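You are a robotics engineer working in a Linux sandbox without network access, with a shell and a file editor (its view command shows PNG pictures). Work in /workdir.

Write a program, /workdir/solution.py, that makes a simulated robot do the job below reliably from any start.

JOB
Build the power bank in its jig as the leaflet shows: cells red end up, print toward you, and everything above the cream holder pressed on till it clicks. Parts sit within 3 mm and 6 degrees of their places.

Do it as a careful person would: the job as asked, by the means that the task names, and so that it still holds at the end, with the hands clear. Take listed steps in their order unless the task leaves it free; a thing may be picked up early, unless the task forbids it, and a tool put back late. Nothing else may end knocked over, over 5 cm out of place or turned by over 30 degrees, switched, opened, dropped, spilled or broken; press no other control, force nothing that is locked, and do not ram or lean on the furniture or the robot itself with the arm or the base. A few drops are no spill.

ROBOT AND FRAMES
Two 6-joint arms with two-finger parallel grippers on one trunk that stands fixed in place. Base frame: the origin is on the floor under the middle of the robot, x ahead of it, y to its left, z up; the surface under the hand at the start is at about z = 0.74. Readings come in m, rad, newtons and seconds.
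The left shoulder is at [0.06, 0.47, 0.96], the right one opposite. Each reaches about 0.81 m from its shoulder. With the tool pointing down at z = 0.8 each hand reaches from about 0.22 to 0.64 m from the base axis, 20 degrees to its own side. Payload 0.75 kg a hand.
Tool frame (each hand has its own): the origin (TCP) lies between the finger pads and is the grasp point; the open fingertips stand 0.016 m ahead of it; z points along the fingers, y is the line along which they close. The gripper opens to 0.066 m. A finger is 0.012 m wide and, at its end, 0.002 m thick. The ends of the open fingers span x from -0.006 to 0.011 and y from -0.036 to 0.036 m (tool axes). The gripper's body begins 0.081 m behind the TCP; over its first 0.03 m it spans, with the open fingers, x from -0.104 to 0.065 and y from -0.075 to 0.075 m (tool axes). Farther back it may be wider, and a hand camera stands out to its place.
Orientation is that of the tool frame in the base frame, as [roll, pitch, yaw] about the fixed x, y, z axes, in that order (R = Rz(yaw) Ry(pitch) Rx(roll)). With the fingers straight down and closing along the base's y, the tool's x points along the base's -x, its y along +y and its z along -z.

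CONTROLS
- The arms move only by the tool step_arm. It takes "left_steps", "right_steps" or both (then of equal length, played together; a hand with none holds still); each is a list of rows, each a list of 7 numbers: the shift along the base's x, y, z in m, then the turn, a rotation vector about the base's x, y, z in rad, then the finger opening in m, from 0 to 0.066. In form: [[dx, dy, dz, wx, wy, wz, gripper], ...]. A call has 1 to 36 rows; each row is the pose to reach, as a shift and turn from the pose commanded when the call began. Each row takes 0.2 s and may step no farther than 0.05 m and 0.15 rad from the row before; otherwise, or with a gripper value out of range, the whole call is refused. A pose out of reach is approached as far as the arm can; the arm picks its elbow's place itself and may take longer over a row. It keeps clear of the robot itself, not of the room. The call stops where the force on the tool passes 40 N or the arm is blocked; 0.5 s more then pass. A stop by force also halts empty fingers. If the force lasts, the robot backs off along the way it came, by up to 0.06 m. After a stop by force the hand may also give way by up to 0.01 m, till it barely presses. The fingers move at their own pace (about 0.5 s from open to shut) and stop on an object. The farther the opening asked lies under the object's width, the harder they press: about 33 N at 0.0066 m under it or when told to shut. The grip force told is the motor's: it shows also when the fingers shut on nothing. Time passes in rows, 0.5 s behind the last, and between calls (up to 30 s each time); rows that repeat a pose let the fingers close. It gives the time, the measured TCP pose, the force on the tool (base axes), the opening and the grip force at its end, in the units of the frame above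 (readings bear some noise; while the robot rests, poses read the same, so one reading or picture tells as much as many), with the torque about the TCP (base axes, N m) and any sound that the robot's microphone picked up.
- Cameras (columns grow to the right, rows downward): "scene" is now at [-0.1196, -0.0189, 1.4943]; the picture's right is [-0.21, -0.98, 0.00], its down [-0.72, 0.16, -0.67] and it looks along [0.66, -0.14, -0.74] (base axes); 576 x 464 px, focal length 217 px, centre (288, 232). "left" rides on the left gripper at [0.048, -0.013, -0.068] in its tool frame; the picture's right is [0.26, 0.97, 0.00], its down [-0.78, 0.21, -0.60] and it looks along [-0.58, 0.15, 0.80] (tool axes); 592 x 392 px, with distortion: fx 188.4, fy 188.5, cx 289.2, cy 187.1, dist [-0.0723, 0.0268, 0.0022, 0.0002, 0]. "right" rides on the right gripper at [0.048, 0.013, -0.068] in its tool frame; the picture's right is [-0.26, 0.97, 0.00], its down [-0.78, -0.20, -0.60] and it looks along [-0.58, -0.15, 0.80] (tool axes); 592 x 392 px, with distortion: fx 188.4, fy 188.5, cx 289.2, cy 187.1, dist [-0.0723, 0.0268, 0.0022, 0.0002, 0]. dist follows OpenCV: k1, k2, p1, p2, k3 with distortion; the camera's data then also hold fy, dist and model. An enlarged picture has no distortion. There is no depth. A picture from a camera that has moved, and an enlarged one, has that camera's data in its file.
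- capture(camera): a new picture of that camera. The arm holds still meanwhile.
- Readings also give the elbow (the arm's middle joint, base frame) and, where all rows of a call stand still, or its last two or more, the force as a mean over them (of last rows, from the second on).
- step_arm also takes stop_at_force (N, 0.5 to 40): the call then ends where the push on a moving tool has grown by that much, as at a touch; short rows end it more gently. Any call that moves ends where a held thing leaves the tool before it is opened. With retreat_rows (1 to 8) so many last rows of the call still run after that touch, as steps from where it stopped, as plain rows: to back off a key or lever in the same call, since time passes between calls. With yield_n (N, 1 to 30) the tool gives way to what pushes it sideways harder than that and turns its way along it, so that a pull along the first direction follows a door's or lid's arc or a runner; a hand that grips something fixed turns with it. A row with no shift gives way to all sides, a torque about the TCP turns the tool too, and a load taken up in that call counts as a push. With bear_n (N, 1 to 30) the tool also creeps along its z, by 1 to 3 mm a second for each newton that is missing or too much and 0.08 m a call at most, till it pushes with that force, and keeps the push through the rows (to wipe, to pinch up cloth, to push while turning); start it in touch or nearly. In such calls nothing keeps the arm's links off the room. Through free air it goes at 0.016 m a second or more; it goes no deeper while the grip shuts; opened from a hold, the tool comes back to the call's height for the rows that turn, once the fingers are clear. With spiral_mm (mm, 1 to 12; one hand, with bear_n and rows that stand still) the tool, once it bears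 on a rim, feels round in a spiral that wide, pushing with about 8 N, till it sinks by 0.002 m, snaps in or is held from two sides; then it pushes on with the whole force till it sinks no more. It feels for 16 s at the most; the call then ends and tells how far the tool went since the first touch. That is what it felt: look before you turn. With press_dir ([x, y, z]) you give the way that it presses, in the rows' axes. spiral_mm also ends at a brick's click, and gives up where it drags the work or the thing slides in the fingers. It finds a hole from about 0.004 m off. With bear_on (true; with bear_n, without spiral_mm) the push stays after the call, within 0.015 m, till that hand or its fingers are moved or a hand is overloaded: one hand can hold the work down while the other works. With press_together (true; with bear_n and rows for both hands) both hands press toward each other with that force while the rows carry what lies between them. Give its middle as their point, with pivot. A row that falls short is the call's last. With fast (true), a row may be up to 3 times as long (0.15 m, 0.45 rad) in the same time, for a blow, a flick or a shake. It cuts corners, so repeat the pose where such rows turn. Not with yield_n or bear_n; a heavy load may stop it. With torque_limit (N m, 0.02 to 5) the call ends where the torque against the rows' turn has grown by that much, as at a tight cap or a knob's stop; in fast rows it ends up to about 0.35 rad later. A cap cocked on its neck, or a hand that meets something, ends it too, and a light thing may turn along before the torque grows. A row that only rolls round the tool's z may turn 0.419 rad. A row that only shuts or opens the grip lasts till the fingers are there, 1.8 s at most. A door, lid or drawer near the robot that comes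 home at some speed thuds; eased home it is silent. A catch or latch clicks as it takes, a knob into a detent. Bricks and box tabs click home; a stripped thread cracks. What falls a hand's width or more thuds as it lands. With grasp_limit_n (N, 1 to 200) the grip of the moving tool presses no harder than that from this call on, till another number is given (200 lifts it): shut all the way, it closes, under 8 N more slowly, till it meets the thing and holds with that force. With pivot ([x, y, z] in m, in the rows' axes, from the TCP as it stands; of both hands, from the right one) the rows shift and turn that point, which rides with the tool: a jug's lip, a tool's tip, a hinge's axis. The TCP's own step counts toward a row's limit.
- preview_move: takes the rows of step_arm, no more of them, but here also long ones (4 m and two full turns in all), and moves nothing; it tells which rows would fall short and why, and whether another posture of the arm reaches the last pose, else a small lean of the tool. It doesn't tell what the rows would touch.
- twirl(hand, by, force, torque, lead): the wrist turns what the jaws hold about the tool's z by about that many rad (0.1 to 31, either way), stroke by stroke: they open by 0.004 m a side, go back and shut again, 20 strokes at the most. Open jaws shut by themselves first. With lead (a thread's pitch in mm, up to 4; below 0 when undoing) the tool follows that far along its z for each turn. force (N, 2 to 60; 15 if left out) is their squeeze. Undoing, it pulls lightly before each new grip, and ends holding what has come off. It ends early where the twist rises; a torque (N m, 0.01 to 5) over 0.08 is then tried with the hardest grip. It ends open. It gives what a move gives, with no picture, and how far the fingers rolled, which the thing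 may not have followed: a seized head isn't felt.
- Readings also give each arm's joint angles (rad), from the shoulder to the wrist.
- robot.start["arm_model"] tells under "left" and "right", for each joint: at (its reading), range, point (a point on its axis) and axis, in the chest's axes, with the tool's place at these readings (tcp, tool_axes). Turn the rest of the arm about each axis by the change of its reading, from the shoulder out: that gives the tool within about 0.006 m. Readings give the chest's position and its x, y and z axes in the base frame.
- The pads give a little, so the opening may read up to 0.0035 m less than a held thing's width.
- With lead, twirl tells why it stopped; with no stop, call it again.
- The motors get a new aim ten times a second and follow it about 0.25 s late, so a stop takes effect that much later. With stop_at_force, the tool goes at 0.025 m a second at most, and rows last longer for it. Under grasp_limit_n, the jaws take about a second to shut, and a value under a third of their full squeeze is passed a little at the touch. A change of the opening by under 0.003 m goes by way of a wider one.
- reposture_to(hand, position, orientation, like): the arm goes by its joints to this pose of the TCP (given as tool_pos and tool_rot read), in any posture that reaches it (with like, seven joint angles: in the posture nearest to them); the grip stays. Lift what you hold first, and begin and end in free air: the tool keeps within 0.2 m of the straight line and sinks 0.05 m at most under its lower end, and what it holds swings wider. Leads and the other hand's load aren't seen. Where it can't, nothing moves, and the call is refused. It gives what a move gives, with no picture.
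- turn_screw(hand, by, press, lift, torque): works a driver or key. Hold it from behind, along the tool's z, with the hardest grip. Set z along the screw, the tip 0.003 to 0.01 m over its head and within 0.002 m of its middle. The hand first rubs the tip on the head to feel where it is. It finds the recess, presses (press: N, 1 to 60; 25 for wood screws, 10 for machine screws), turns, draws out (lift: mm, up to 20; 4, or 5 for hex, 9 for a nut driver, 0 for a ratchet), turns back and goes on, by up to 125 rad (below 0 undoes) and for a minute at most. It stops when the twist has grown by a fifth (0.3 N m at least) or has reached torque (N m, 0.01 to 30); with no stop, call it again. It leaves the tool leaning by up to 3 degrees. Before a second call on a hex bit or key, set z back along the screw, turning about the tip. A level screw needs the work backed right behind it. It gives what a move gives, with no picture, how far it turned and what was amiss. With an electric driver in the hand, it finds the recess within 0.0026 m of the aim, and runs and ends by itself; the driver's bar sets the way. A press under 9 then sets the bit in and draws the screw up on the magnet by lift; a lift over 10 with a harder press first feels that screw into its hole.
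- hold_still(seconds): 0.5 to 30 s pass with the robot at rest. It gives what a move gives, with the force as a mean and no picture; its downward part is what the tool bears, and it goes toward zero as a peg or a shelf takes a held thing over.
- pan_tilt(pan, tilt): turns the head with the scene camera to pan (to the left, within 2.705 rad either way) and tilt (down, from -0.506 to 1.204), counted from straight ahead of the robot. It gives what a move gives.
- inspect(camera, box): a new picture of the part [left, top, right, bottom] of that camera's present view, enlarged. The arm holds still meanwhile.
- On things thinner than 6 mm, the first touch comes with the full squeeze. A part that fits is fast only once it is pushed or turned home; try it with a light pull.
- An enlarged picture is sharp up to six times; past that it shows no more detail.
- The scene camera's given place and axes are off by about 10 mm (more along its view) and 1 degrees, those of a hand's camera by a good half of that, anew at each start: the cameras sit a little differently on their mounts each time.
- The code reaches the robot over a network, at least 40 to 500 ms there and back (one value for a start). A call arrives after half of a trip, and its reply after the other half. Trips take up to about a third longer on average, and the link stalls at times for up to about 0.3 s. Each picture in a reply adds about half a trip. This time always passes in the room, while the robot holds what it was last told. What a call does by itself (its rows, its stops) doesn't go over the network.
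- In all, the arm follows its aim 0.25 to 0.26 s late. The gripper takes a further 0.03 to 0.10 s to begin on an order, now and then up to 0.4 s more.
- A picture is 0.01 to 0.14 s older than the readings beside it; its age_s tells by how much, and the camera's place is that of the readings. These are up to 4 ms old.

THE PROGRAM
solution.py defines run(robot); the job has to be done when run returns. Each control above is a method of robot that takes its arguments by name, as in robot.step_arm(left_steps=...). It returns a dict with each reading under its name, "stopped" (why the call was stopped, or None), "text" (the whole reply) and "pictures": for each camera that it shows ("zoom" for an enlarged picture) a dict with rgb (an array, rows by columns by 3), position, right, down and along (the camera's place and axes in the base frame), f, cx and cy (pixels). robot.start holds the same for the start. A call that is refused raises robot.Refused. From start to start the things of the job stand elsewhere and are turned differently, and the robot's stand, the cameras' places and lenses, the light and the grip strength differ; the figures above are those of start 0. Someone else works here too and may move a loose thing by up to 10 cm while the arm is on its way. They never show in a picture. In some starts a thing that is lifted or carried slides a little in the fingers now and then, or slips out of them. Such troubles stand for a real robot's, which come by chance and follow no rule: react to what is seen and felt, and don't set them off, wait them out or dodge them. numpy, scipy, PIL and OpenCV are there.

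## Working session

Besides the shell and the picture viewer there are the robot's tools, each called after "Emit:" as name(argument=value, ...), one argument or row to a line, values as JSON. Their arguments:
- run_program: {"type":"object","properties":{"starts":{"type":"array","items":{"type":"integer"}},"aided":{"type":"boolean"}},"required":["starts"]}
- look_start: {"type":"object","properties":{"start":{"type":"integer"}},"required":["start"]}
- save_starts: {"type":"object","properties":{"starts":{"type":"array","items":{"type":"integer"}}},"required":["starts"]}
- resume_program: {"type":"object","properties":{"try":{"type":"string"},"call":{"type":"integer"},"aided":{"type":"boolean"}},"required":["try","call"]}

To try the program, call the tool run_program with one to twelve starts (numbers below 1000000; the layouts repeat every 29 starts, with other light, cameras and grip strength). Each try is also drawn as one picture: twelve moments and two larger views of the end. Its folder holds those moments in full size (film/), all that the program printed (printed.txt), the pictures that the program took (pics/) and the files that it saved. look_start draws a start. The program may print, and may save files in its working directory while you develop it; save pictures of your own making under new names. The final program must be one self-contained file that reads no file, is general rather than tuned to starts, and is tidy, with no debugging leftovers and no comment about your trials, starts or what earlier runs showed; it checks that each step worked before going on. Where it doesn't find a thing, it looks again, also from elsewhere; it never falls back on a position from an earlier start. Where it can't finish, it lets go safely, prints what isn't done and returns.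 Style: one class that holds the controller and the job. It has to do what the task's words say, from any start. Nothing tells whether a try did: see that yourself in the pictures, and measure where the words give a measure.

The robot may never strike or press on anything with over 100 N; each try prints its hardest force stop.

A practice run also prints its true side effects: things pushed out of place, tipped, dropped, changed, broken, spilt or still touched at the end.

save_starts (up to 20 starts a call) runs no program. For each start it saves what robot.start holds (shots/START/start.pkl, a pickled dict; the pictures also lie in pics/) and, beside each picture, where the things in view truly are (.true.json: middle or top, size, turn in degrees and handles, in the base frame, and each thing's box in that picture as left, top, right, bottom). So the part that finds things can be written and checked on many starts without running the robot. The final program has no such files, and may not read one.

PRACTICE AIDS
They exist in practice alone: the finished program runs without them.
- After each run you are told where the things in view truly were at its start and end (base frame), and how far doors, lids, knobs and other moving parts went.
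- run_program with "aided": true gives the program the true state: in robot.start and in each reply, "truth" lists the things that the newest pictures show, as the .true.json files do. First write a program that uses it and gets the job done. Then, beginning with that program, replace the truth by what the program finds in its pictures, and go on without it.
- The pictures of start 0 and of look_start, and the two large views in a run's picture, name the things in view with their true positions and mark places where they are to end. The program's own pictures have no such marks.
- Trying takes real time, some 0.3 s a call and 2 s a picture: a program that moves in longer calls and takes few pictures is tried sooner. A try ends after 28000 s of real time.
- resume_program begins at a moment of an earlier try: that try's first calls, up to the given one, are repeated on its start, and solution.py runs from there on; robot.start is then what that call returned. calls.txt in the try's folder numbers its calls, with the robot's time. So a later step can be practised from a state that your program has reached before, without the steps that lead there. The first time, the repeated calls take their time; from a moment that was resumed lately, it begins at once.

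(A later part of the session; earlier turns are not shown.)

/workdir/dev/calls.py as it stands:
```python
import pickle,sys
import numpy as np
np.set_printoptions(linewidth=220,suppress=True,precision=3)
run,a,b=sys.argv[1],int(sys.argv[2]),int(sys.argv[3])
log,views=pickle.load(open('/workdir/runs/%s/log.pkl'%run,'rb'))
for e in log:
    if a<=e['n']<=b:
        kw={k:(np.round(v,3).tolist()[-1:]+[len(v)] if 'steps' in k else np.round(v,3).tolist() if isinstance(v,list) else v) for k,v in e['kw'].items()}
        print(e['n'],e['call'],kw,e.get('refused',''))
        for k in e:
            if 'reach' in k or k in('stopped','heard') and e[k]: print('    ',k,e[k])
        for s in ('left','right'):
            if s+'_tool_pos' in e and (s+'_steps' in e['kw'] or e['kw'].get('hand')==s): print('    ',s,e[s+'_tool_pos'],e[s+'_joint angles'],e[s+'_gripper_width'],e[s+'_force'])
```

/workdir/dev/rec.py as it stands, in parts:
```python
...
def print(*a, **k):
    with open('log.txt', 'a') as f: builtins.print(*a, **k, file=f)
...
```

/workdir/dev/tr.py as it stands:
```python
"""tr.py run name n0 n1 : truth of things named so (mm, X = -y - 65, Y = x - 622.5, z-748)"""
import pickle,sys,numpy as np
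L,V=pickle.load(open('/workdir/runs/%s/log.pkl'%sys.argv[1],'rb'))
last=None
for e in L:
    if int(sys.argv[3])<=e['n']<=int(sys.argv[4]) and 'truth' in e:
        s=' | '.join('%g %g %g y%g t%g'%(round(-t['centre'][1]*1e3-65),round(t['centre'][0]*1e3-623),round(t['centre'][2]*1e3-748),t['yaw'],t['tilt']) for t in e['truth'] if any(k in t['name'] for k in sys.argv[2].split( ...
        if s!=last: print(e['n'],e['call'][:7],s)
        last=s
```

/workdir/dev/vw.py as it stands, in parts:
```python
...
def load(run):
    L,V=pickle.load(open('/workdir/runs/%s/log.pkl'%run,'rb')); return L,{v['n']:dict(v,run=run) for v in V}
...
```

```bash
cd /workdir/dev; ./py tr.py 035_start12 board,display,lid,plug 1262 1275 | cut -c1-150; echo;  ./py tr.py 035_start14 board,display,lid,plug 1168 1180 | cut -c1-150; echo; ./py tr.py 035_start4 board,display,lid,plug 1078 1090 | cut -c1-150;  echo; ./py tr.py 035_start4 board,display,lid,plug 1120 1220 | cut -c1-150 | tail -22; echo; ./py tr.py 035_start6 board,display,lid,plug 1010 1340 | cut -c1-150 | awk '{k=$5" "$7" "$17; if(k!=l) print; l=k}' | head -40; grep -n "1003\|jab" -A1 ../runs/035_start7/log.txt | tail -12 | cut -c1-200; ./py calls.py 035_start7 1000 1004 | cut -c1-200
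```

```text
1262 step_ar 2 -2 79 y-90 t1 | 26 -2 85 y-87 t1 | 1 -2 97 y-90 t0 | -36 -1 102 y-90 t2
1263 step_ar 2 -2 79 y-90 t1 | 26 -2 84 y-86 t1 | 1 -2 97 y-90 t0 | -36 -2 102 y-90 t2
1264 step_ar 1 -2 78 y-91 t1 | 25 -2 83 y-87 t1 | 1 -2 97 y-90 t0 | -36 -1 102 y-91 t2
1265 step_ar 2 -2 79 y-90 t1 | 26 -2 83 y-87 t1 | 1 -2 97 y-90 t0 | -36 -1 103 y-90 t2
1266 step_ar 1 -2 79 y-90 t1 | 25 -2 83 y-86 t1 | 1 -2 97 y-90 t0 | -36 -1 103 y-90 t2
1267 step_ar 1 -2 79 y-90 t2 | 25 -2 84 y-86 t1 | 1 -2 97 y-90 t0 | -37 -2 100 y-90 t2
1268 step_ar 1 -2 79 y-90 t0 | 25 -2 84 y-86 t0 | 1 -2 97 y-90 t0 | -37 -2 98 y-91 t3
1269 step_ar 1 -2 79 y-90 t0 | 25 -2 84 y-86 t0 | 1 -2 97 y-90 t0 | -36 -1 98 y-90 t3
1270 step_ar 1 -2 79 y-90 t0 | 25 -2 84 y-86 t0 | 1 -2 97 y-90 t0 | -36 -2 98 y-90 t2

1168 step_ar 1 -1 79 y-91 t0 | 25 -1 83 y-87 t0 | 0 -1 97 y-90 t0 | 423 -140 2 y-78 t0
1169 step_ar 0 -1 79 y-91 t2 | 24 -1 83 y-87 t2 | 0 -1 97 y-90 t0 | 423 -140 2 y-78 t0
1170 step_ar 0 0 80 y-91 t0 | 24 -1 85 y-88 t0 | 0 -1 97 y-90 t0 | 423 -140 2 y-78 t0
1171 step_ar 0 -1 79 y-91 t2 | 24 -1 84 y-88 t1 | 0 -1 97 y-90 t0 | 423 -140 2 y-78 t0
1172 step_ar 0 0 79 y-91 t2 | 24 -1 84 y-88 t1 | 0 -1 97 y-90 t0 | 423 -140 2 y-78 t0
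1173 step_ar 0 -1 79 y-91 t0 | 24 -1 84 y-88 t0 | 0 -1 97 y-90 t0 | 423 -140 2 y-78 t0
1177 inspect 0 -1 79 y-91 t0 | 0 -1 97 y-90 t0 | 423 -140 2 y-78 t0 | -38 0 99 y-89 t6

1078 step_ar 1 -1 80 y-91 t0 | 25 -1 85 y-87 t0 | 1 -1 99 y-91 t0 | 48 -99 10 y-32 t0
1079 step_ar 1 -1 80 y-90 t1 | 25 -1 85 y-87 t1 | 1 -1 99 y-91 t0 | 48 -99 10 y-32 t0
1080 step_ar 1 -1 80 y-91 t1 | 25 -1 85 y-88 t1 | 1 -1 99 y-91 t0 | 48 -99 10 y-32 t0
1081 step_ar 0 0 80 y-92 t0 | 24 -1 85 y-89 t0 | 1 -1 99 y-91 t0 | 48 -99 10 y-32 t0
1084 step_ar 1 -1 79 y-91 t0 | 25 -1 84 y-87 t0 | 1 -1 99 y-91 t0 | 48 -99 10 y-32 t0
1085 step_ar 0 -1 79 y-91 t0 | 24 -1 84 y-88 t0 | 1 -1 99 y-91 t0 | 48 -99 10 y-32 t0

1120 step_ar 0 -1 79 y-91 t0 | 24 -1 84 y-88 t0 | 1 -1 99 y-91 t0
1122 step_ar 1 -1 79 y-91 t0 | 25 -1 84 y-88 t0 | 1 -1 99 y-91 t0
1124 step_ar 1 -1 79 y-91 t0 | 25 -2 84 y-88 t0 | 1 -1 99 y-91 t0
1125 step_ar 1 -1 79 y-91 t0 | 25 -1 84 y-88 t0 | 1 -1 99 y-91 t0
1159 inspect 1 -1 79 y-91 t0 | 25 -1 84 y-88 t0 | 1 -1 99 y-91 t0 | 4 -1 96 y-91 t0
1160 inspect 1 -1 79 y-91 t0 | 25 -1 84 y-88 t0 | 1 -1 99 y-91 t0
1163 inspect 1 -1 79 y-91 t0 | 25 -1 84 y-88 t0 | 1 -1 99 y-91 t0 | 4 -1 96 y-91 t0
1186 inspect 1 -1 79 y-91 t0 | 25 -1 84 y-88 t0 | 1 -1 99 y-91 t0
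1198 step_ar 1 -1 79 y-91 t0 | 25 -2 84 y-87 t0 | 1 -1 99 y-91 t0
1201 step_ar 1 -1 79 y-90 t2 | 25 -1 84 y-87 t2 | 1 -1 99 y-91 t0
1202 step_ar 1 -1 79 y-90 t0 | 25 -1 84 y-86 t0 | 1 -1 99 y-91 t0
1216 inspect 1 -1 79 y-90 t0 | 25 -1 84 y-86 t0 | 1 -1 99 y-91 t0 | 4 -1 96 y-92 t0
1220 inspect 1 -1 79 y-90 t0 | 25 -1 84 y-86 t0 | 1 -1 99 y-91 t0

1010 step_ar 0 -1 80 y-89 t0 | 24 0 85 y-89 t0 | 0 -1 98 y-90 t2
1011 step_ar 0 -1 80 y-89 t0 | 24 0 85 y-89 t0 | 0 -1 99 y-90 t0
1030 step_ar 0 0 80 y-89 t0 | 24 0 85 y-89 t0 | -1 0 98 y-90 t0
1031 step_ar 0 0 80 y-89 t0 | 24 0 85 y-89 t0 | -1 0 99 y-90 t0
1038 step_ar -1 0 79 y-90 t2 | 23 0 83 y-90 t2 | -1 0 99 y-90 t0
1039 step_ar -1 0 79 y-90 t3 | 23 0 83 y-90 t3 | -1 0 99 y-90 t0
1041 step_ar -1 -1 79 y-90 t4 | 24 -1 83 y-89 t4 | 0 0 99 y-90 t0
1043 step_ar -1 0 80 y-90 t3 | 24 0 83 y-90 t3 | 0 -1 99 y-90 t0
1044 step_ar 0 0 80 y-90 t0 | 24 0 85 y-90 t0 | 0 -1 99 y-90 t0
1059 step_ar 0 -1 80 y-90 t0 | 24 -1 85 y-90 t0 | 0 -1 98 y-90 t0
1061 step_ar 0 -1 80 y-90 t0 | 24 -1 85 y-90 t0 | 0 -1 99 y-90 t0
1075 step_ar 0 -1 80 y-90 t0 | 24 -1 85 y-90 t0 | 0 -1 98 y-90 t0
1077 step_ar 1 -1 80 y-90 t0 | 25 -1 85 y-90 t0 | 0 -1 99 y-90 t0
1088 step_ar 1 -1 80 y-90 t1 | 25 -1 85 y-90 t1 | 0 -1 99 y-90 t0
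1093 step_ar 1 -1 80 y-91 t1 | 25 -1 85 y-91 t1 | 1 -1 98 y-90 t0
1095 step_ar 1 -1 80 y-91 t0 | 25 -1 85 y-90 t0 | 1 -1 99 y-90 t0
1104 step_ar 0 -1 80 y-90 t3 | 25 -1 83 y-90 t3 | 1 -1 99 y-90 t0
1105 step_ar 0 -1 80 y-90 t4 | 25 -1 83 y-89 t4 | 1 -1 99 y-90 t0
1106 step_ar 0 -1 80 y-90 t5 | 25 -1 83 y-90 t5 | 1 -1 99 y-90 t0
1109 step_ar 1 -1 80 y-91 t7 | 25 -2 82 y-90 t7 | 2 -1 99 y-91 t1
1110 step_ar 1 -1 81 y-91 t8 | 25 -2 82 y-91 t8 | 2 -1 99 y-91 t1
1111 step_ar 1 -1 81 y-90 t7 | 25 -1 83 y-90 t7 | 2 -1 99 y-89 t1
1112 step_ar 1 -1 80 y-90 t0 | 25 -1 85 y-90 t0 | 1 -1 99 y-89 t0
1127 step_ar 1 -2 81 y-90 t1 | 25 -3 86 y-90 t1 | 1 -3 99 y-90 t1
1128 step_ar 1 -3 81 y-90 t2 | 25 -3 86 y-90 t2 | 1 -4 99 y-89 t2
1129 step_ar 1 -1 80 y-90 t0 | 25 -1 85 y-90 t0 | 1 -1 99 y-90 t0
1150 step_ar 0 0 80 y-90 t0 | 24 0 85 y-90 t0 | 0 0 98 y-90 t0
1153 step_ar 0 0 80 y-90 t0 | 24 0 85 y-90 t0 | 1 0 99 y-90 t0
1161 step_ar 0 0 79 y-90 t3 | 24 0 83 y-90 t3 | 0 0 99 y-90 t0
1163 step_ar 0 0 79 y-90 t4 | 24 0 83 y-89 t4 | 0 0 99 y-90 t0
1166 step_ar 0 -1 79 y-90 t4 | 25 -1 83 y-89 t4 | 1 0 98 y-90 t0
1168 step_ar 0 0 79 y-90 t2 | 24 0 83 y-89 t2 | 1 0 99 y-90 t0
1184 step_ar 0 -1 79 y-90 t2 | 24 0 83 y-89 t2 | 1 0 98 y-90 t0
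1187 step_ar 0 -1 79 y-90 t2 | 24 0 83 y-89 t2 | 1 0 99 y-90 t0
1200 step_ar 0 -1 79 y-90 t2 | 25 -1 83 y-89 t2 | 1 -1 98 y-90 t0
1203 step_ar 1 -1 79 y-89 t2 | 25 -1 83 y-89 t2 | 1 -1 99 y-90 t0
1213 step_ar 1 -1 79 y-90 t1 | 25 -1 83 y-89 t1 | 1 -1 99 y-90 t0
1218 step_ar 1 -1 79 y-90 t2 | 25 -1 83 y-89 t2 | 1 -1 98 y-89 t0
1222 step_ar 1 -1 80 y-90 t0 | 25 -1 85 y-89 t0 | 1 -1 99 y-90 t0
1229 step_ar 1 -1 80 y-90 t4 | 25 -1 83 y-89 t4 | 1 -1 99 y-90 t0
527:   jab 926 [0. 0.] 0.8 [0.8 0.  9.6] [-0.  -0.7  5.9] [-1. -2.  1.]
528-    F 4 [-0.6 -0.9  2.1] [-25.  18. -16.] [1.1, -0.4, 7.3]
--
549:   jab 964 [0. 0.] 1.0 [ 0.4 -0.   6.4] [ 0.2 -0.5  6. ] [ 7. -3.  2.]
550-    F 4 [-0.6 -1.1  3.9] [-12.  13.  -5.] [-0.6, -3.6, 6.4]
--
572:   jab 1002 [0. 0.] 0.9 [ 0.4 -0.3  9.2] [ 1.2 -0.1 12.5] [16. -5.  3.]
573:  STOPPED 1003 stopped in row 3 (right hand): the force on the tool passed its limit at 40 N (the readings are from after the stop); the commanded pose is now the measured one
574-Snag: the right arm was stopped.
--
620:   jab 1113 [0. 0.] 0.4 [0.7 0.1 8.2] [-0.5 -1.1  6.4] [-1. -5. -2.]
621-    F 4 [-0.9 -0.5  2.2] [-14.  14.  -9.] [3.0, 0.9, 6.0]
1000 step_arm {'right_steps': [[-0.001, -0.0, -0.004, -0.003, 0.006, 0.0, 0.0], 3]} 
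     right [0.6033, -0.0546, 0.8733] [0.485, 1.152, 0.0, 0.447, -2.473, -1.159, 1.78] 0.008 [-28.7, -15.3, 5.1]
1001 step_arm {'right_steps': [[-0.0, -0.0, -0.002, -0.002, 0.003, 0.0, 0.0], 7]} 
     right [0.6033, -0.0552, 0.8741] [0.485, 1.15, 0.0, 0.447, -2.475, -1.161, 1.78] 0.008 [-32.5, -16.8, 6.7]
1002 step_arm {'right_steps': [[0.0, 0.0, 0.0, 0.0, -0.001, -0.0, 0.0], 8]} 
     right [0.6035, -0.0553, 0.8667] [0.485, 1.161, 0.0, 0.45, -2.475, -1.15, 1.78] 0.008 [-3.9, -2.1, 4.8]
1003 step_arm {'right_steps': [[-0.0, -0.008, -0.015, -0.052, -0.002, 0.006, 0.0], 4]} 
     stopped stopped in row 3 (right hand): the force on the tool passed its limit at 40 N (the readings are from after the stop); the commanded pose is now the measured one
     right [0.6051, -0.0562, 0.8841] [0.485, 1.141, 0.0, 0.428, -2.492, -1.171, 1.785] 0.008 [-9.9, -5.3, 0.3]
1004 step_arm {'left_steps': [[-0.002, 0.001, 0.026, 0.001, -0.0, 0.002, 0.026], 4]} 
     left [0.593, 0.0437, 0.8705] [0.454, 1.014, 0.0, 1.127, 1.829, 0.888, -0.009] 0.0257 [11.0, -5.8, -5.6]
```

```bash
cd /workdir/dev; ./py tr.py 035_start6 holder,shell,lid,button 985 1015 | cut -c1-150; echo; ./py tr.py 035_start4 holder,shell,lid,button 950 975 | cut -c1-150 | awk '{k=$5" "$11" "$17" "$23; if(k!=l) print; l=k}';  ./py tr.py 035_start4 holder,shell,lid,button 1005 1012 | cut -c1-150; ./py - <<'EOF'
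import pickle
L,V=pickle.load(open('/workdir/runs/035_start4/log.pkl','rb'))
e=[e for e in L if e['n']==953][0]
print(e['text'][:1500]); print(e['truth'][-1])
EOF
cat ../runs/035_start4/printed.txt | tail -5 | cut -c1-600; ls ../runs/035_start4 | grep -v "^v0\|^v1\|^state" 
```

```text
985 repostu 0 0 64 y-90 t0 | 0 0 48 y-90 t0 | 0 0 97 y-90 t0 | 42 0 93 y12 t0
987 step_ar -1 0 64 y-90 t0 | 0 0 48 y-90 t0 | 0 0 97 y-90 t0 | 41 0 92 y12 t2
988 step_ar -1 0 64 y-90 t0 | 0 0 48 y-90 t0 | 0 0 97 y-90 t0 | 42 1 91 y12 t3
989 step_ar -1 0 64 y-90 t0 | 0 0 48 y-90 t0 | 0 0 97 y-90 t0 | 42 0 91 y13 t4
990 step_ar -1 0 64 y-90 t0 | 0 0 48 y-90 t0 | 0 0 97 y-90 t0 | 42 -1 91 y14 t4
992 step_ar -1 0 64 y-90 t0 | 0 0 48 y-90 t0 | 0 0 99 y-90 t0 | 42 0 91 y13 t4
993 step_ar 0 0 64 y-90 t0 | 0 0 48 y-90 t0 | 0 0 99 y-90 t0 | 42 0 94 y13 t0
1005 step_ar 0 0 64 y-90 t0 | 0 0 48 y-90 t0 | 0 0 98 y-90 t2 | 42 0 94 y13 t0
1006 step_ar 0 0 64 y-90 t0 | 0 0 48 y-90 t0 | -1 0 98 y-90 t2 | 41 0 94 y13 t0
1007 step_ar 0 0 64 y-90 t0 | 0 0 48 y-90 t0 | 0 0 98 y-90 t2 | 42 0 94 y13 t0
1009 step_ar 0 -1 65 y-90 t1 | 0 -1 49 y-90 t1 | 0 -2 99 y-90 t3 | 42 -2 95 y13 t1
1010 step_ar 0 -1 64 y-90 t0 | 0 -1 48 y-90 t0 | 0 -1 98 y-90 t2 | 42 0 94 y13 t0
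1011 step_ar 0 -1 64 y-90 t0 | 0 -1 48 y-90 t0 | 0 -1 99 y-90 t0 | 42 0 94 y13 t0

950 step_ar 0 0 64 y90 t0 | 0 0 48 y-90 t0 | 0 0 97 y-90 t0 | 42 0 91 y-31 t3
953 step_ar 0 0 64 y90 t0 | 1 0 48 y-90 t0 | 1 -1 99 y-90 t1 | 43 -1 90 y-31 t6
954 step_ar 0 -1 64 y90 t1 | 1 -1 48 y-90 t0 | 2 -1 99 y-90 t1 | 43 -2 89 y-31 t6
958 step_ar 0 -1 64 y90 t1 | 1 -1 49 y-89 t0 | 2 -1 99 y-89 t1 | 43 0 90 y-33 t6
959 step_ar 0 -1 64 y90 t0 | 1 -1 49 y-89 t0 | 1 -1 99 y-89 t0 | 42 0 94 y-33 t0
964 step_ar 0 -1 64 y90 t0 | 1 -1 49 y-89 t0 | 0 0 98 y-89 t0 | 42 0 94 y-33 t0
965 step_ar 0 -1 64 y90 t0 | 1 -1 49 y-89 t0 | 1 0 99 y-89 t0 | 42 0 94 y-33 t0
966 step_ar 0 0 64 y90 t0 | 0 0 49 y-89 t0 | 0 0 98 y-89 t0 | 42 0 94 y-33 t0
971 step_ar 0 0 64 y90 t0 | 0 0 48 y-89 t0 | 0 0 97 y-89 t0 | 42 0 94 y-33 t0
1005 step_ar 0 -1 64 y90 t0 | 1 -1 48 y-89 t0 | 1 -1 97 y-89 t0 | 43 -1 91 y-33 t3
1006 step_ar 0 -1 64 y90 t1 | 1 -1 48 y-89 t0 | 1 -1 97 y-89 t0 | 43 -1 91 y-33 t3
1008 step_ar 0 -1 64 y90 t1 | 1 -1 48 y-89 t0 | 1 -2 98 y-89 t1 | 43 -2 90 y-33 t4
1009 step_ar 0 -1 64 y90 t2 | 1 -2 48 y-90 t0 | 2 -2 98 y-90 t1 | 44 -3 91 y-34 t5
1010 step_ar 0 -1 64 y90 t0 | 1 -1 48 y-90 t0 | 1 -1 99 y-91 t0 | 43 -1 92 y-34 t3
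1011 step_ar 0 -1 64 y90 t0 | 1 -1 48 y-90 t0 | 1 -1 99 y-91 t0 | 42 -1 94 y-34 t0
time_s: 1502.5
left_tool_pos: [0.3169, 0.433, 1.1459]
left_tool_rot: [3.136, 0.255, 2.994]
left_force: [-1.3, -0.4, 0.4]
left_torque: [0.01, -0.01, -0.04]
left_gripper_width: 0.0348
left_grip_force: 0.0
left_joint angles: [0.147, -0.456, 0.0, 1.744, -0.003, 1.599, -0.003]
left_elbow: [-0.0187, 0.4835, 1.2581]
right_tool_pos: [0.6218, -0.1047, 0.8674]
right_tool_rot: [-3.135, 0.478, -2.529]
right_force: [-0.3, -0.2, 13.9]
right_torque: [0.03, -0.18, 0.03]
right_gripper_width: 0.0
right_grip_force: 24.1
right_joint angles: [0.572, 0.965, 0.0, 0.73, 0.014, 0.969, -0.044]
right_elbow: [0.2938, -0.3182, 1.0835]
right joints allow a turn about the tool's z of: [2.967, -2.967]
chest position: [-0.0001, 0.0001, 0.9601]
chest axes: [[1.0, 0.0, 0.0002], [0.0, 1.0, -0.0001], [-0.0002, 0.0001, 1.0]]
head pan, tilt: [-0.209, 0.747]
heard: pop, pop
{'name': 'orange button cap', 'centre': [0.622, -0.108, 0.838], 'size': [0.01, 0.01, 0.014], 'yaw': -31.0, 'tilt': 6, 'foot_top_z': [0.83, 0.845]}
cell:49 cell:54 cell:52 cell:35 cell:66 cell:51 cell:51 cell:56 holder:73 rail:57 rail:69 board:86 display:43 shell:48 lid:53 button:161 plug:38 plug:68 plug:60 ['no click was heard from the button']
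calls 1220 pics 279 real 2182 s cpu 157
calls.txt
film
film.png
log.pkl
log.txt
pics
printed.txt
solution.py
```

```bash
cd /workdir/runs; for part in button plug; do echo $part; for s in 0 2 4 5 6 7 8 10 12 14; do awk -v p=$part '/^== /{on=($0 ~ p); first=1} on&&/press tilt/&&first{w=1;first=0; t=$3} on&&w&&/stack right/{print t, $0; w=0}' 035_start$s/log.txt | sed 's/  */ /g'; done; done; cat ../src/i_survey.py
```

```text
button
33 1074 stack right 0.74/202 [-0.6 2.2 1.1] [-1. 2. 3.] sd [0.2 0.5 0.2] [4. 1. 2.]
25 866 stack right 0.72/174 [-1.8 2.1 0.2] [ 0. -6. -4.] sd [0.2 0.5 0.3] [5. 2. 2.]
25 935 stack right 0.72/179 [-1.6 1.9 0.2] [-3. -0. 1.] sd [0.2 0.5 0.3] [4. 2. 2.]
33 882 stack right 0.65/181 [-1.8 2. 0.9] [-1. 0. -3.] sd [0.2 0.5 0.2] [5. 2. 2.]
33 924 stack right 0.74/166 [-1.1 1. 0.3] [-0. -4. -2.] sd [0.2 0.6 0.2] [4. 2. 2.]
25 896 stack right 0.73/156 [-2.3 2.2 1.3] [-2. -1. -1.] sd [0.2 0.5 0.3] [5. 2. 2.]
33 832 stack right 0.72/148 [-0.9 2. 1.3] [-0. -5. -5.] sd [0.2 0.5 0.2] [5. 2. 2.]
25 957 stack right 0.72/141 [-1.1 2.1 0.7] [-1. -2. 0.] sd [0.2 0.5 0.3] [5. 2. 2.]
33 988 stack right 0.80/165 [-0.6 0.7 0.8] [-1. 0. 0.] sd [0.2 0.5 0.2] [5. 2. 2.]
33 887 stack right 0.76/189 [-1.2 1.1 0.4] [-3. 5. 3.] sd [0.2 0.5 0.3] [4. 1. 3.]
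plug
41 1467 stack right 0.72/93 [-1.6 0.7 7.2] [-18. 67. 1.] sd [0.4 0.7 0.2] [6. 4. 5.]
33 941 stack right 0.68/169 [-0.8 0.8 0.9] [-1. 5. -3.] sd [0.4 0.5 0.2] [5. 3. 3.]
41 997 stack right 0.69/207 [1.6 0.1 0.5] [ 0. 2. -1.] sd [0.3 0.5 0.2] [4. 2. 4.]
33 1144 stack right 0.59/211 [-0.6 -0.8 -0.4] [-1. 0. 1.] sd [0.4 0.5 0.3] [4. 3. 3.]
33 1216 stack right 0.61/189 [1.1 1.1 0.9] [ 0. -3. 1.] sd [0.4 0.6 0.3] [5. 3. 3.]
41 1044 stack right 0.47/191 [0.7 0.6 2.5] [-0. 3. -1.] sd [0.4 0.6 0.3] [5. 3. 4.]
41 982 stack right 0.84/103 [0. 0.6 0.7] [ 1. -6. 2.] sd [0.3 0.4 0.2] [4. 3. 3.]
41 1435 stack right 0.58/223 [-0.1 -0.4 0.6] [-0. 1. 0.] sd [0.3 0.5 0.3] [4. 3. 3.]
41 1129 stack right 0.53/194 [0.4 0.6 1.6] [-1. 5. -1.] sd [0.3 0.6 0.3] [5. 3. 4.]
41 1051 stack right 0.42/179 [-0.6 0.7 1.1] [ 0. 5. -3.] sd [0.3 0.5 0.2] [5. 3. 3.]
41 1093 stack right 0.71/203 [1.6 0.3 0.4] [-0. -0. 0.] sd [0.3 0.5 0.2] [4. 3. 3.]
41 1258 stack right 0.43/194 [0.4 0.2 1. ] [-0. -1. 1.] sd [0.4 0.6 0.3] [5. 4. 4.]
    # ------------------------------------------------------------ finding the parts

    def balance(self, pic):
        """Learns a camera's colour cast from the mat in a picture."""
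        points = np.insert(np.mgrid[-0.39:0.39:0.01, -0.2:0.1:0.01].reshape(2, -1).T, 2, 0, axis=1)
        pixels = project(pic, points)[0]
        seen = in_view(pic, pixels)
        seen[seen] = ~hidden(points[seen], pic.pose[:3, 3], np.vstack([pic.blockers, placed((FIXTURES, EYE)).planes]))
        if seen.any():
            self.mat_colours[pic.name] = np.vstack([self.mat_colours.get(pic.name, np.zeros((0, 3))), lookup(pic.smooth, pixels[seen])])

    def explain(self, pic, but=None):
        """Tells a picture what is known to be in it, but for one thing."""
        known = self.lying(but) + [(BASE, EYE)]
        pic.gain = np.float32(MAT_COLOUR / np.median(self.mat_colours.get(pic.name, [MAT_COLOUR]), axis=0))
        pic.blockers = placed(*pic.hands, *known, (FIXTURES, EYE), (PLATFORM, self.room)).planes
        pic.cover = about(spread(1.5 * MM, 0.003), EYE, -0.1 * Y)
        pic.expected[:] = 0
        expect(pic, MAT, EYE)
        pic.expected |= np.uint16(2) * (cv2.erode(pic.expected, np.ones((13, 13))) == 0)
        for body, m in known + [(FIXTURES, EYE)]:
            expect(pic, body, m)
        for body, m in pic.hands + [(WALLS, EYE), (PLATFORM, self.room)]:
            expect(pic, body, m, True)
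        return pic

    def overview(self):
        """Pictures of the whole table from the scene camera."""
        for arm in self.arms:
            self.park(arm)
        return [self.look(None, box_corners((self.midline + x, -0.13, 0.01), (0.2, 0.27, 0.02))) for x in (-0.34, 0, 0.34)]

    def peer(self, points, facing=Z, but=None, sights=None):
        """A near picture of some points, if may be from the side that they face, by a hand that stays high over the table."""
        middle, options = points.mean(0), []
        hiders, solids = placed(*self.lying(but), (BASE, EYE), (PLATFORM, self.room)).planes, self.obstacles()
        nearest = max(0.19, 1.1 * np.ptp(points, axis=0).max())
        for arm in self.arms:
            joints = np.vstack([self.vantages(arm, middle, nearest + more, (0, 65 * DEG), 700) for more in (0, 0.04, 0.09, 0.16)])
            tools = self.tool(arm, joints)
            eyes = (tools @ arm.eye)[:, :3, 3]
            costs = 12 * np.linalg.norm(eyes - middle, axis=1) - 5 * unit(eyes - middle) @ facing + 0.2 * np.abs(joints - arm.joints).sum(1)
            best = cheapest(np.where(carry(tools, SKIN[::4, :3])[..., 2].min(1) > 0.105, costs, np.inf), 60)
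            best = best[self.arm_gaps(arm, joints[best], solids) > 0.015] if len(best) else best
            options += [(costs[i] + 6 * hidden(points if sights is None else sights, eyes[i], hiders).mean(), arm, joints[i]) for i in best]
        if not options:
            raise Snag("no camera gets near enough")
        _, arm, joints = min(options, key=lambda option: option[0])
        self.park(self.other(arm))
        self.travel(arm, joints)
        return self.look(arm, points)

    def loose(self, part=None):
        return [thing for thing in self.things if not thing.seated and part in (None, thing.part)]

    def missing(self):
        return [part for part in PARTS if sum(thing.part is part for thing in self.things) < len(part.seats)]

    def forget(self, thing):
        self.things = [each for each in self.things if each is not thing]
        self.last_seen[thing.part.name] = thing.pose[:3, 3]

    def recognise(self, pics, more=()):
        """Looks in some pictures for the missing parts, with more pictures to bear them out.

        It adds those that it is sure of to the things, and tells the doubtful ones, the likeliest first."""
        grids, doubts, views = [], [], [self.explain(pic) for pic in (*pics, *more)]
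        for pic in pics:
            pixels = np.moveaxis(np.mgrid[1:pic.size[1] - 1:2, 1:pic.size[0] - 1:2][::-1], 0, -1).astype(float)
            spots = ray_to_level(pic, pixels, 0.01)
            near = ((spots[..., :2] > AREA[0]) & (spots[..., :2] < AREA[1])).all(-1)
            grids.append(Record(pic=pic, pixels=pixels, spots=spots, near=near, like=likeness(pic.smooth[1:-1:2, 1:-1:2] * pic.gain)))
        for colour in ("slate", "cream", "teal", "red", "green", "black", "orange", "white"):
            kinds, tried = [part for part in PARTS if part.colour == colour], []
            size = min(part.size.max() for part in kinds)
            least = np.inf if len(kinds) > 1 else 1.25
            while len(tried) < 3 + 4 * (least == np.inf) and any(part.colour == colour for part in self.missing()):
                strength, first, pixel, spot = max((blob(grid, colour, size, tried) for grid in grids), key=lambda seed: seed[0])
                if strength < 0.07:
                    break
                seeing = [first] + [pic for pic in views if pic is not first and in_view(pic, project(pic, spot)[0], -20)][:2]
                found = max((identify(part, seeing, pixel) for part in kinds), key=lambda each: each.score)
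                print("    ", first.name, colour, "%.2f" % strength, (spot * 1e3).round(), "%.2f" % found.score, found.part.name if found.score else "")  #D
                if found.score < least:
                    tried.append(spot)
                    doubts.append(found)
                    continue
                self.things.append(found)
                for pic in views:
                    expect(pic, found.part.shape, found.pose)
                    pic.blockers = np.vstack([pic.blockers, placed((found.part.shape, found.pose)).planes])
        return sorted((doubt for doubt in doubts if doubt.score > 0.5), key=lambda doubt: -doubt.score)

    def scrutinise(self, guess, scene):
        """What a guess turns out to be from near by, and the picture that shows it."""
        part, middle = guess.part, carry(guess.pose, guess.part.middle)
        pic = self.peer(box_corners(middle, part.size.max() / 2 + np.array([0.02, 0.02, 0])), unit(Z - 0.5 * unit(middle * [1, 1, 0] + 0.6 * Y)), guess)
        views = [self.explain(each, guess) for each in [pic] + scene if in_view(each, project(each, middle)[0], 10)][:2]
        options = [identify(kind, views, project(views[0], middle)[0]) for kind in PARTS if kind.colour == part.colour and views]
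        return max([judge(part, guess.pose, views, spread(3 * MM, 0.06))] + options, key=lambda each: each.score), pic

    def clear_up(self, doubts, scene):
        """Takes a near look at doubtful things while parts of their colour are missing."""
        for guess in doubts:
            if any(part.colour == guess.part.colour for part in self.missing()) and self.is_vacant(guess):
                found = self.scrutinise(guess, scene)[0]
                print("   doubt", guess.part.name, "%.2f" % guess.score, (guess.pose[:3, 3] * 1e3).round(), found.part.name, "%.2f" % found.score)  #D
                if found.score > (1.1 if found.part.colour == "white" else 0.85) and self.is_vacant(found):
                    self.things.append(found)

    def is_vacant(self, guess):
        """Whether no known thing lies where a guess has its middle."""
        return distances(carry(guess.pose, guess.part.middle), placed(*self.lying())) > 0.3 * min(guess.part.size.min(), 0.02)

    def check_things(self, pics):
        """Forgets the loose things that the pictures no longer show where they were."""
        for thing in self.loose():
            middle = carry(thing.pose, thing.part.middle)
            views = [self.explain(pic, thing) for pic in pics if in_view(pic, project(pic, middle)[0], 10)][:1]
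            check = judge(thing.part, thing.pose, views, spread(MM, 0.02))
            if check.seen > 0.4 and check.score < 0.6 and not self.on_stack(thing):
                print("   gone", thing.part.name, "%.2f" % check.score)  #D
                self.forget(thing)

    def search_for(self, part, scene):
        """Goes over the table with the hands' cameras till a part is found, first where it was lost or may be hidden."""
        spots = np.insert(np.mgrid[-0.52:0.53:0.02, -0.44:0.15:0.02].reshape(2, -1).T, 2, 0.005, axis=1)
        solids = placed(*self.lying(), (BASE, EYE), (FIXTURES, EYE))
        spots = spots[distances(spots, solids) > 2 * MM]
        wanted = 1.0 + 20 * hidden(spots, scene[0].pose[:3, 3], self.explain(scene[0]).blockers)
        wanted *= 1 + 3 * (np.linalg.norm(spots - self.last_seen.get(part.name, Z), axis=1) < 0.13)
        near = np.abs(spots[:, None] - spots).max(2) < 0.105
        for _ in range(30):
            if self.loose(part) or not wanted.any():
                break
            best = ((near @ wanted) * (wanted > 0)).argmax()
            group = near[best] & (wanted >= wanted[near[best]].max())
            try:
                pic = self.peer(np.vstack([spots[group] + side * 0.02 for side in (-X - Y, X + Y)]), sights=spots[group])
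                self.clear_up([guess for guess in self.recognise([pic], scene) if guess.part.colour == part.colour], scene)
                wanted[in_view(pic, project(pic, spots)[0], 10) & ~hidden(spots, pic.pose[:3, 3], pic.blockers) & near[best]] = 0
            except Snag:
                wanted[group] = 0
            wanted[best] = 0
            wanted[group] //= 4

    def survey(self, part):
        """Brings the knowledge of the loose things up to date, and searches hard for a part that is needed now."""
        for looks_left in (2, 1, 0):
            scene = self.overview()
            self.check_things(scene)
            if not looks_left or not self.missing() or len(self.things) >= self.most_found and self.loose(part):
                break
            self.clear_up(self.recognise(scene), scene)
        self.search_for(part, scene)
        self.most_found = len(self.things)
        return scene

    def examine(self, thing, scene):
        """Makes sure from near by how a thing lies."""
        part, middle = thing.part, carry(thing.pose, thing.part.middle)
        found, pic = self.scrutinise(thing, scene)
        print("   examined", part.name, "%.2f" % found.score, (offset(thing.pose, found.pose) * 1e3).round(1), "tilt %.0f" % (np.arccos(found.pose[2, 2]) / DEG))  #D
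        if found.score < 0.75 or found.part is not part:
            self.forget(thing)
            raise Snag("the %s is not where it was" % part.name)
        thing.pose, thing.cover, thing.faced = found.pose, found.cover, False
        self.face(thing, pic)
        if part is SHELL:
            for m in sorted((thing.pose, thing.pose @ HALF_TURN), key=lambda m: m[:3, 1] @ unit(middle - self.arms[int(middle[0] < self.midline)].base[:3, 3]), reverse=True):
                if not thing.faced:
                    self.face(thing, self.explain(self.peer(carry(m, box_corners((0, -0.038, 0.05), (0.04, 0, 0.025))), -m[:3, 1], thing), thing))

    def face(self, thing, pic):
        """Tells a thing's pose from its twin that has the same outline, if the picture shows which is which."""
        right = faces_right(thing.part, thing.pose, pic) if thing.part.twin is not None and not thing.faced else None
        if right is not None:
            thing.faced = True
            self.put(thing, thing.pose if right else thing.pose @ thing.part.twin)
```

```bash
cd /workdir; wc -l src/*.py
```

```text
    82 src/a_pose.py
   201 src/b_shapes.py
     9 src/build.py
   206 src/c_vision.py
   171 src/c_zcolour.py
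   127 src/d_arm.py
   166 src/e_parts.py
   382 src/f_job.py
   194 src/g_plan.py
   370 src/h_handle.py
   179 src/i_survey.py
    74 src/j_job.py
  2161 total
```

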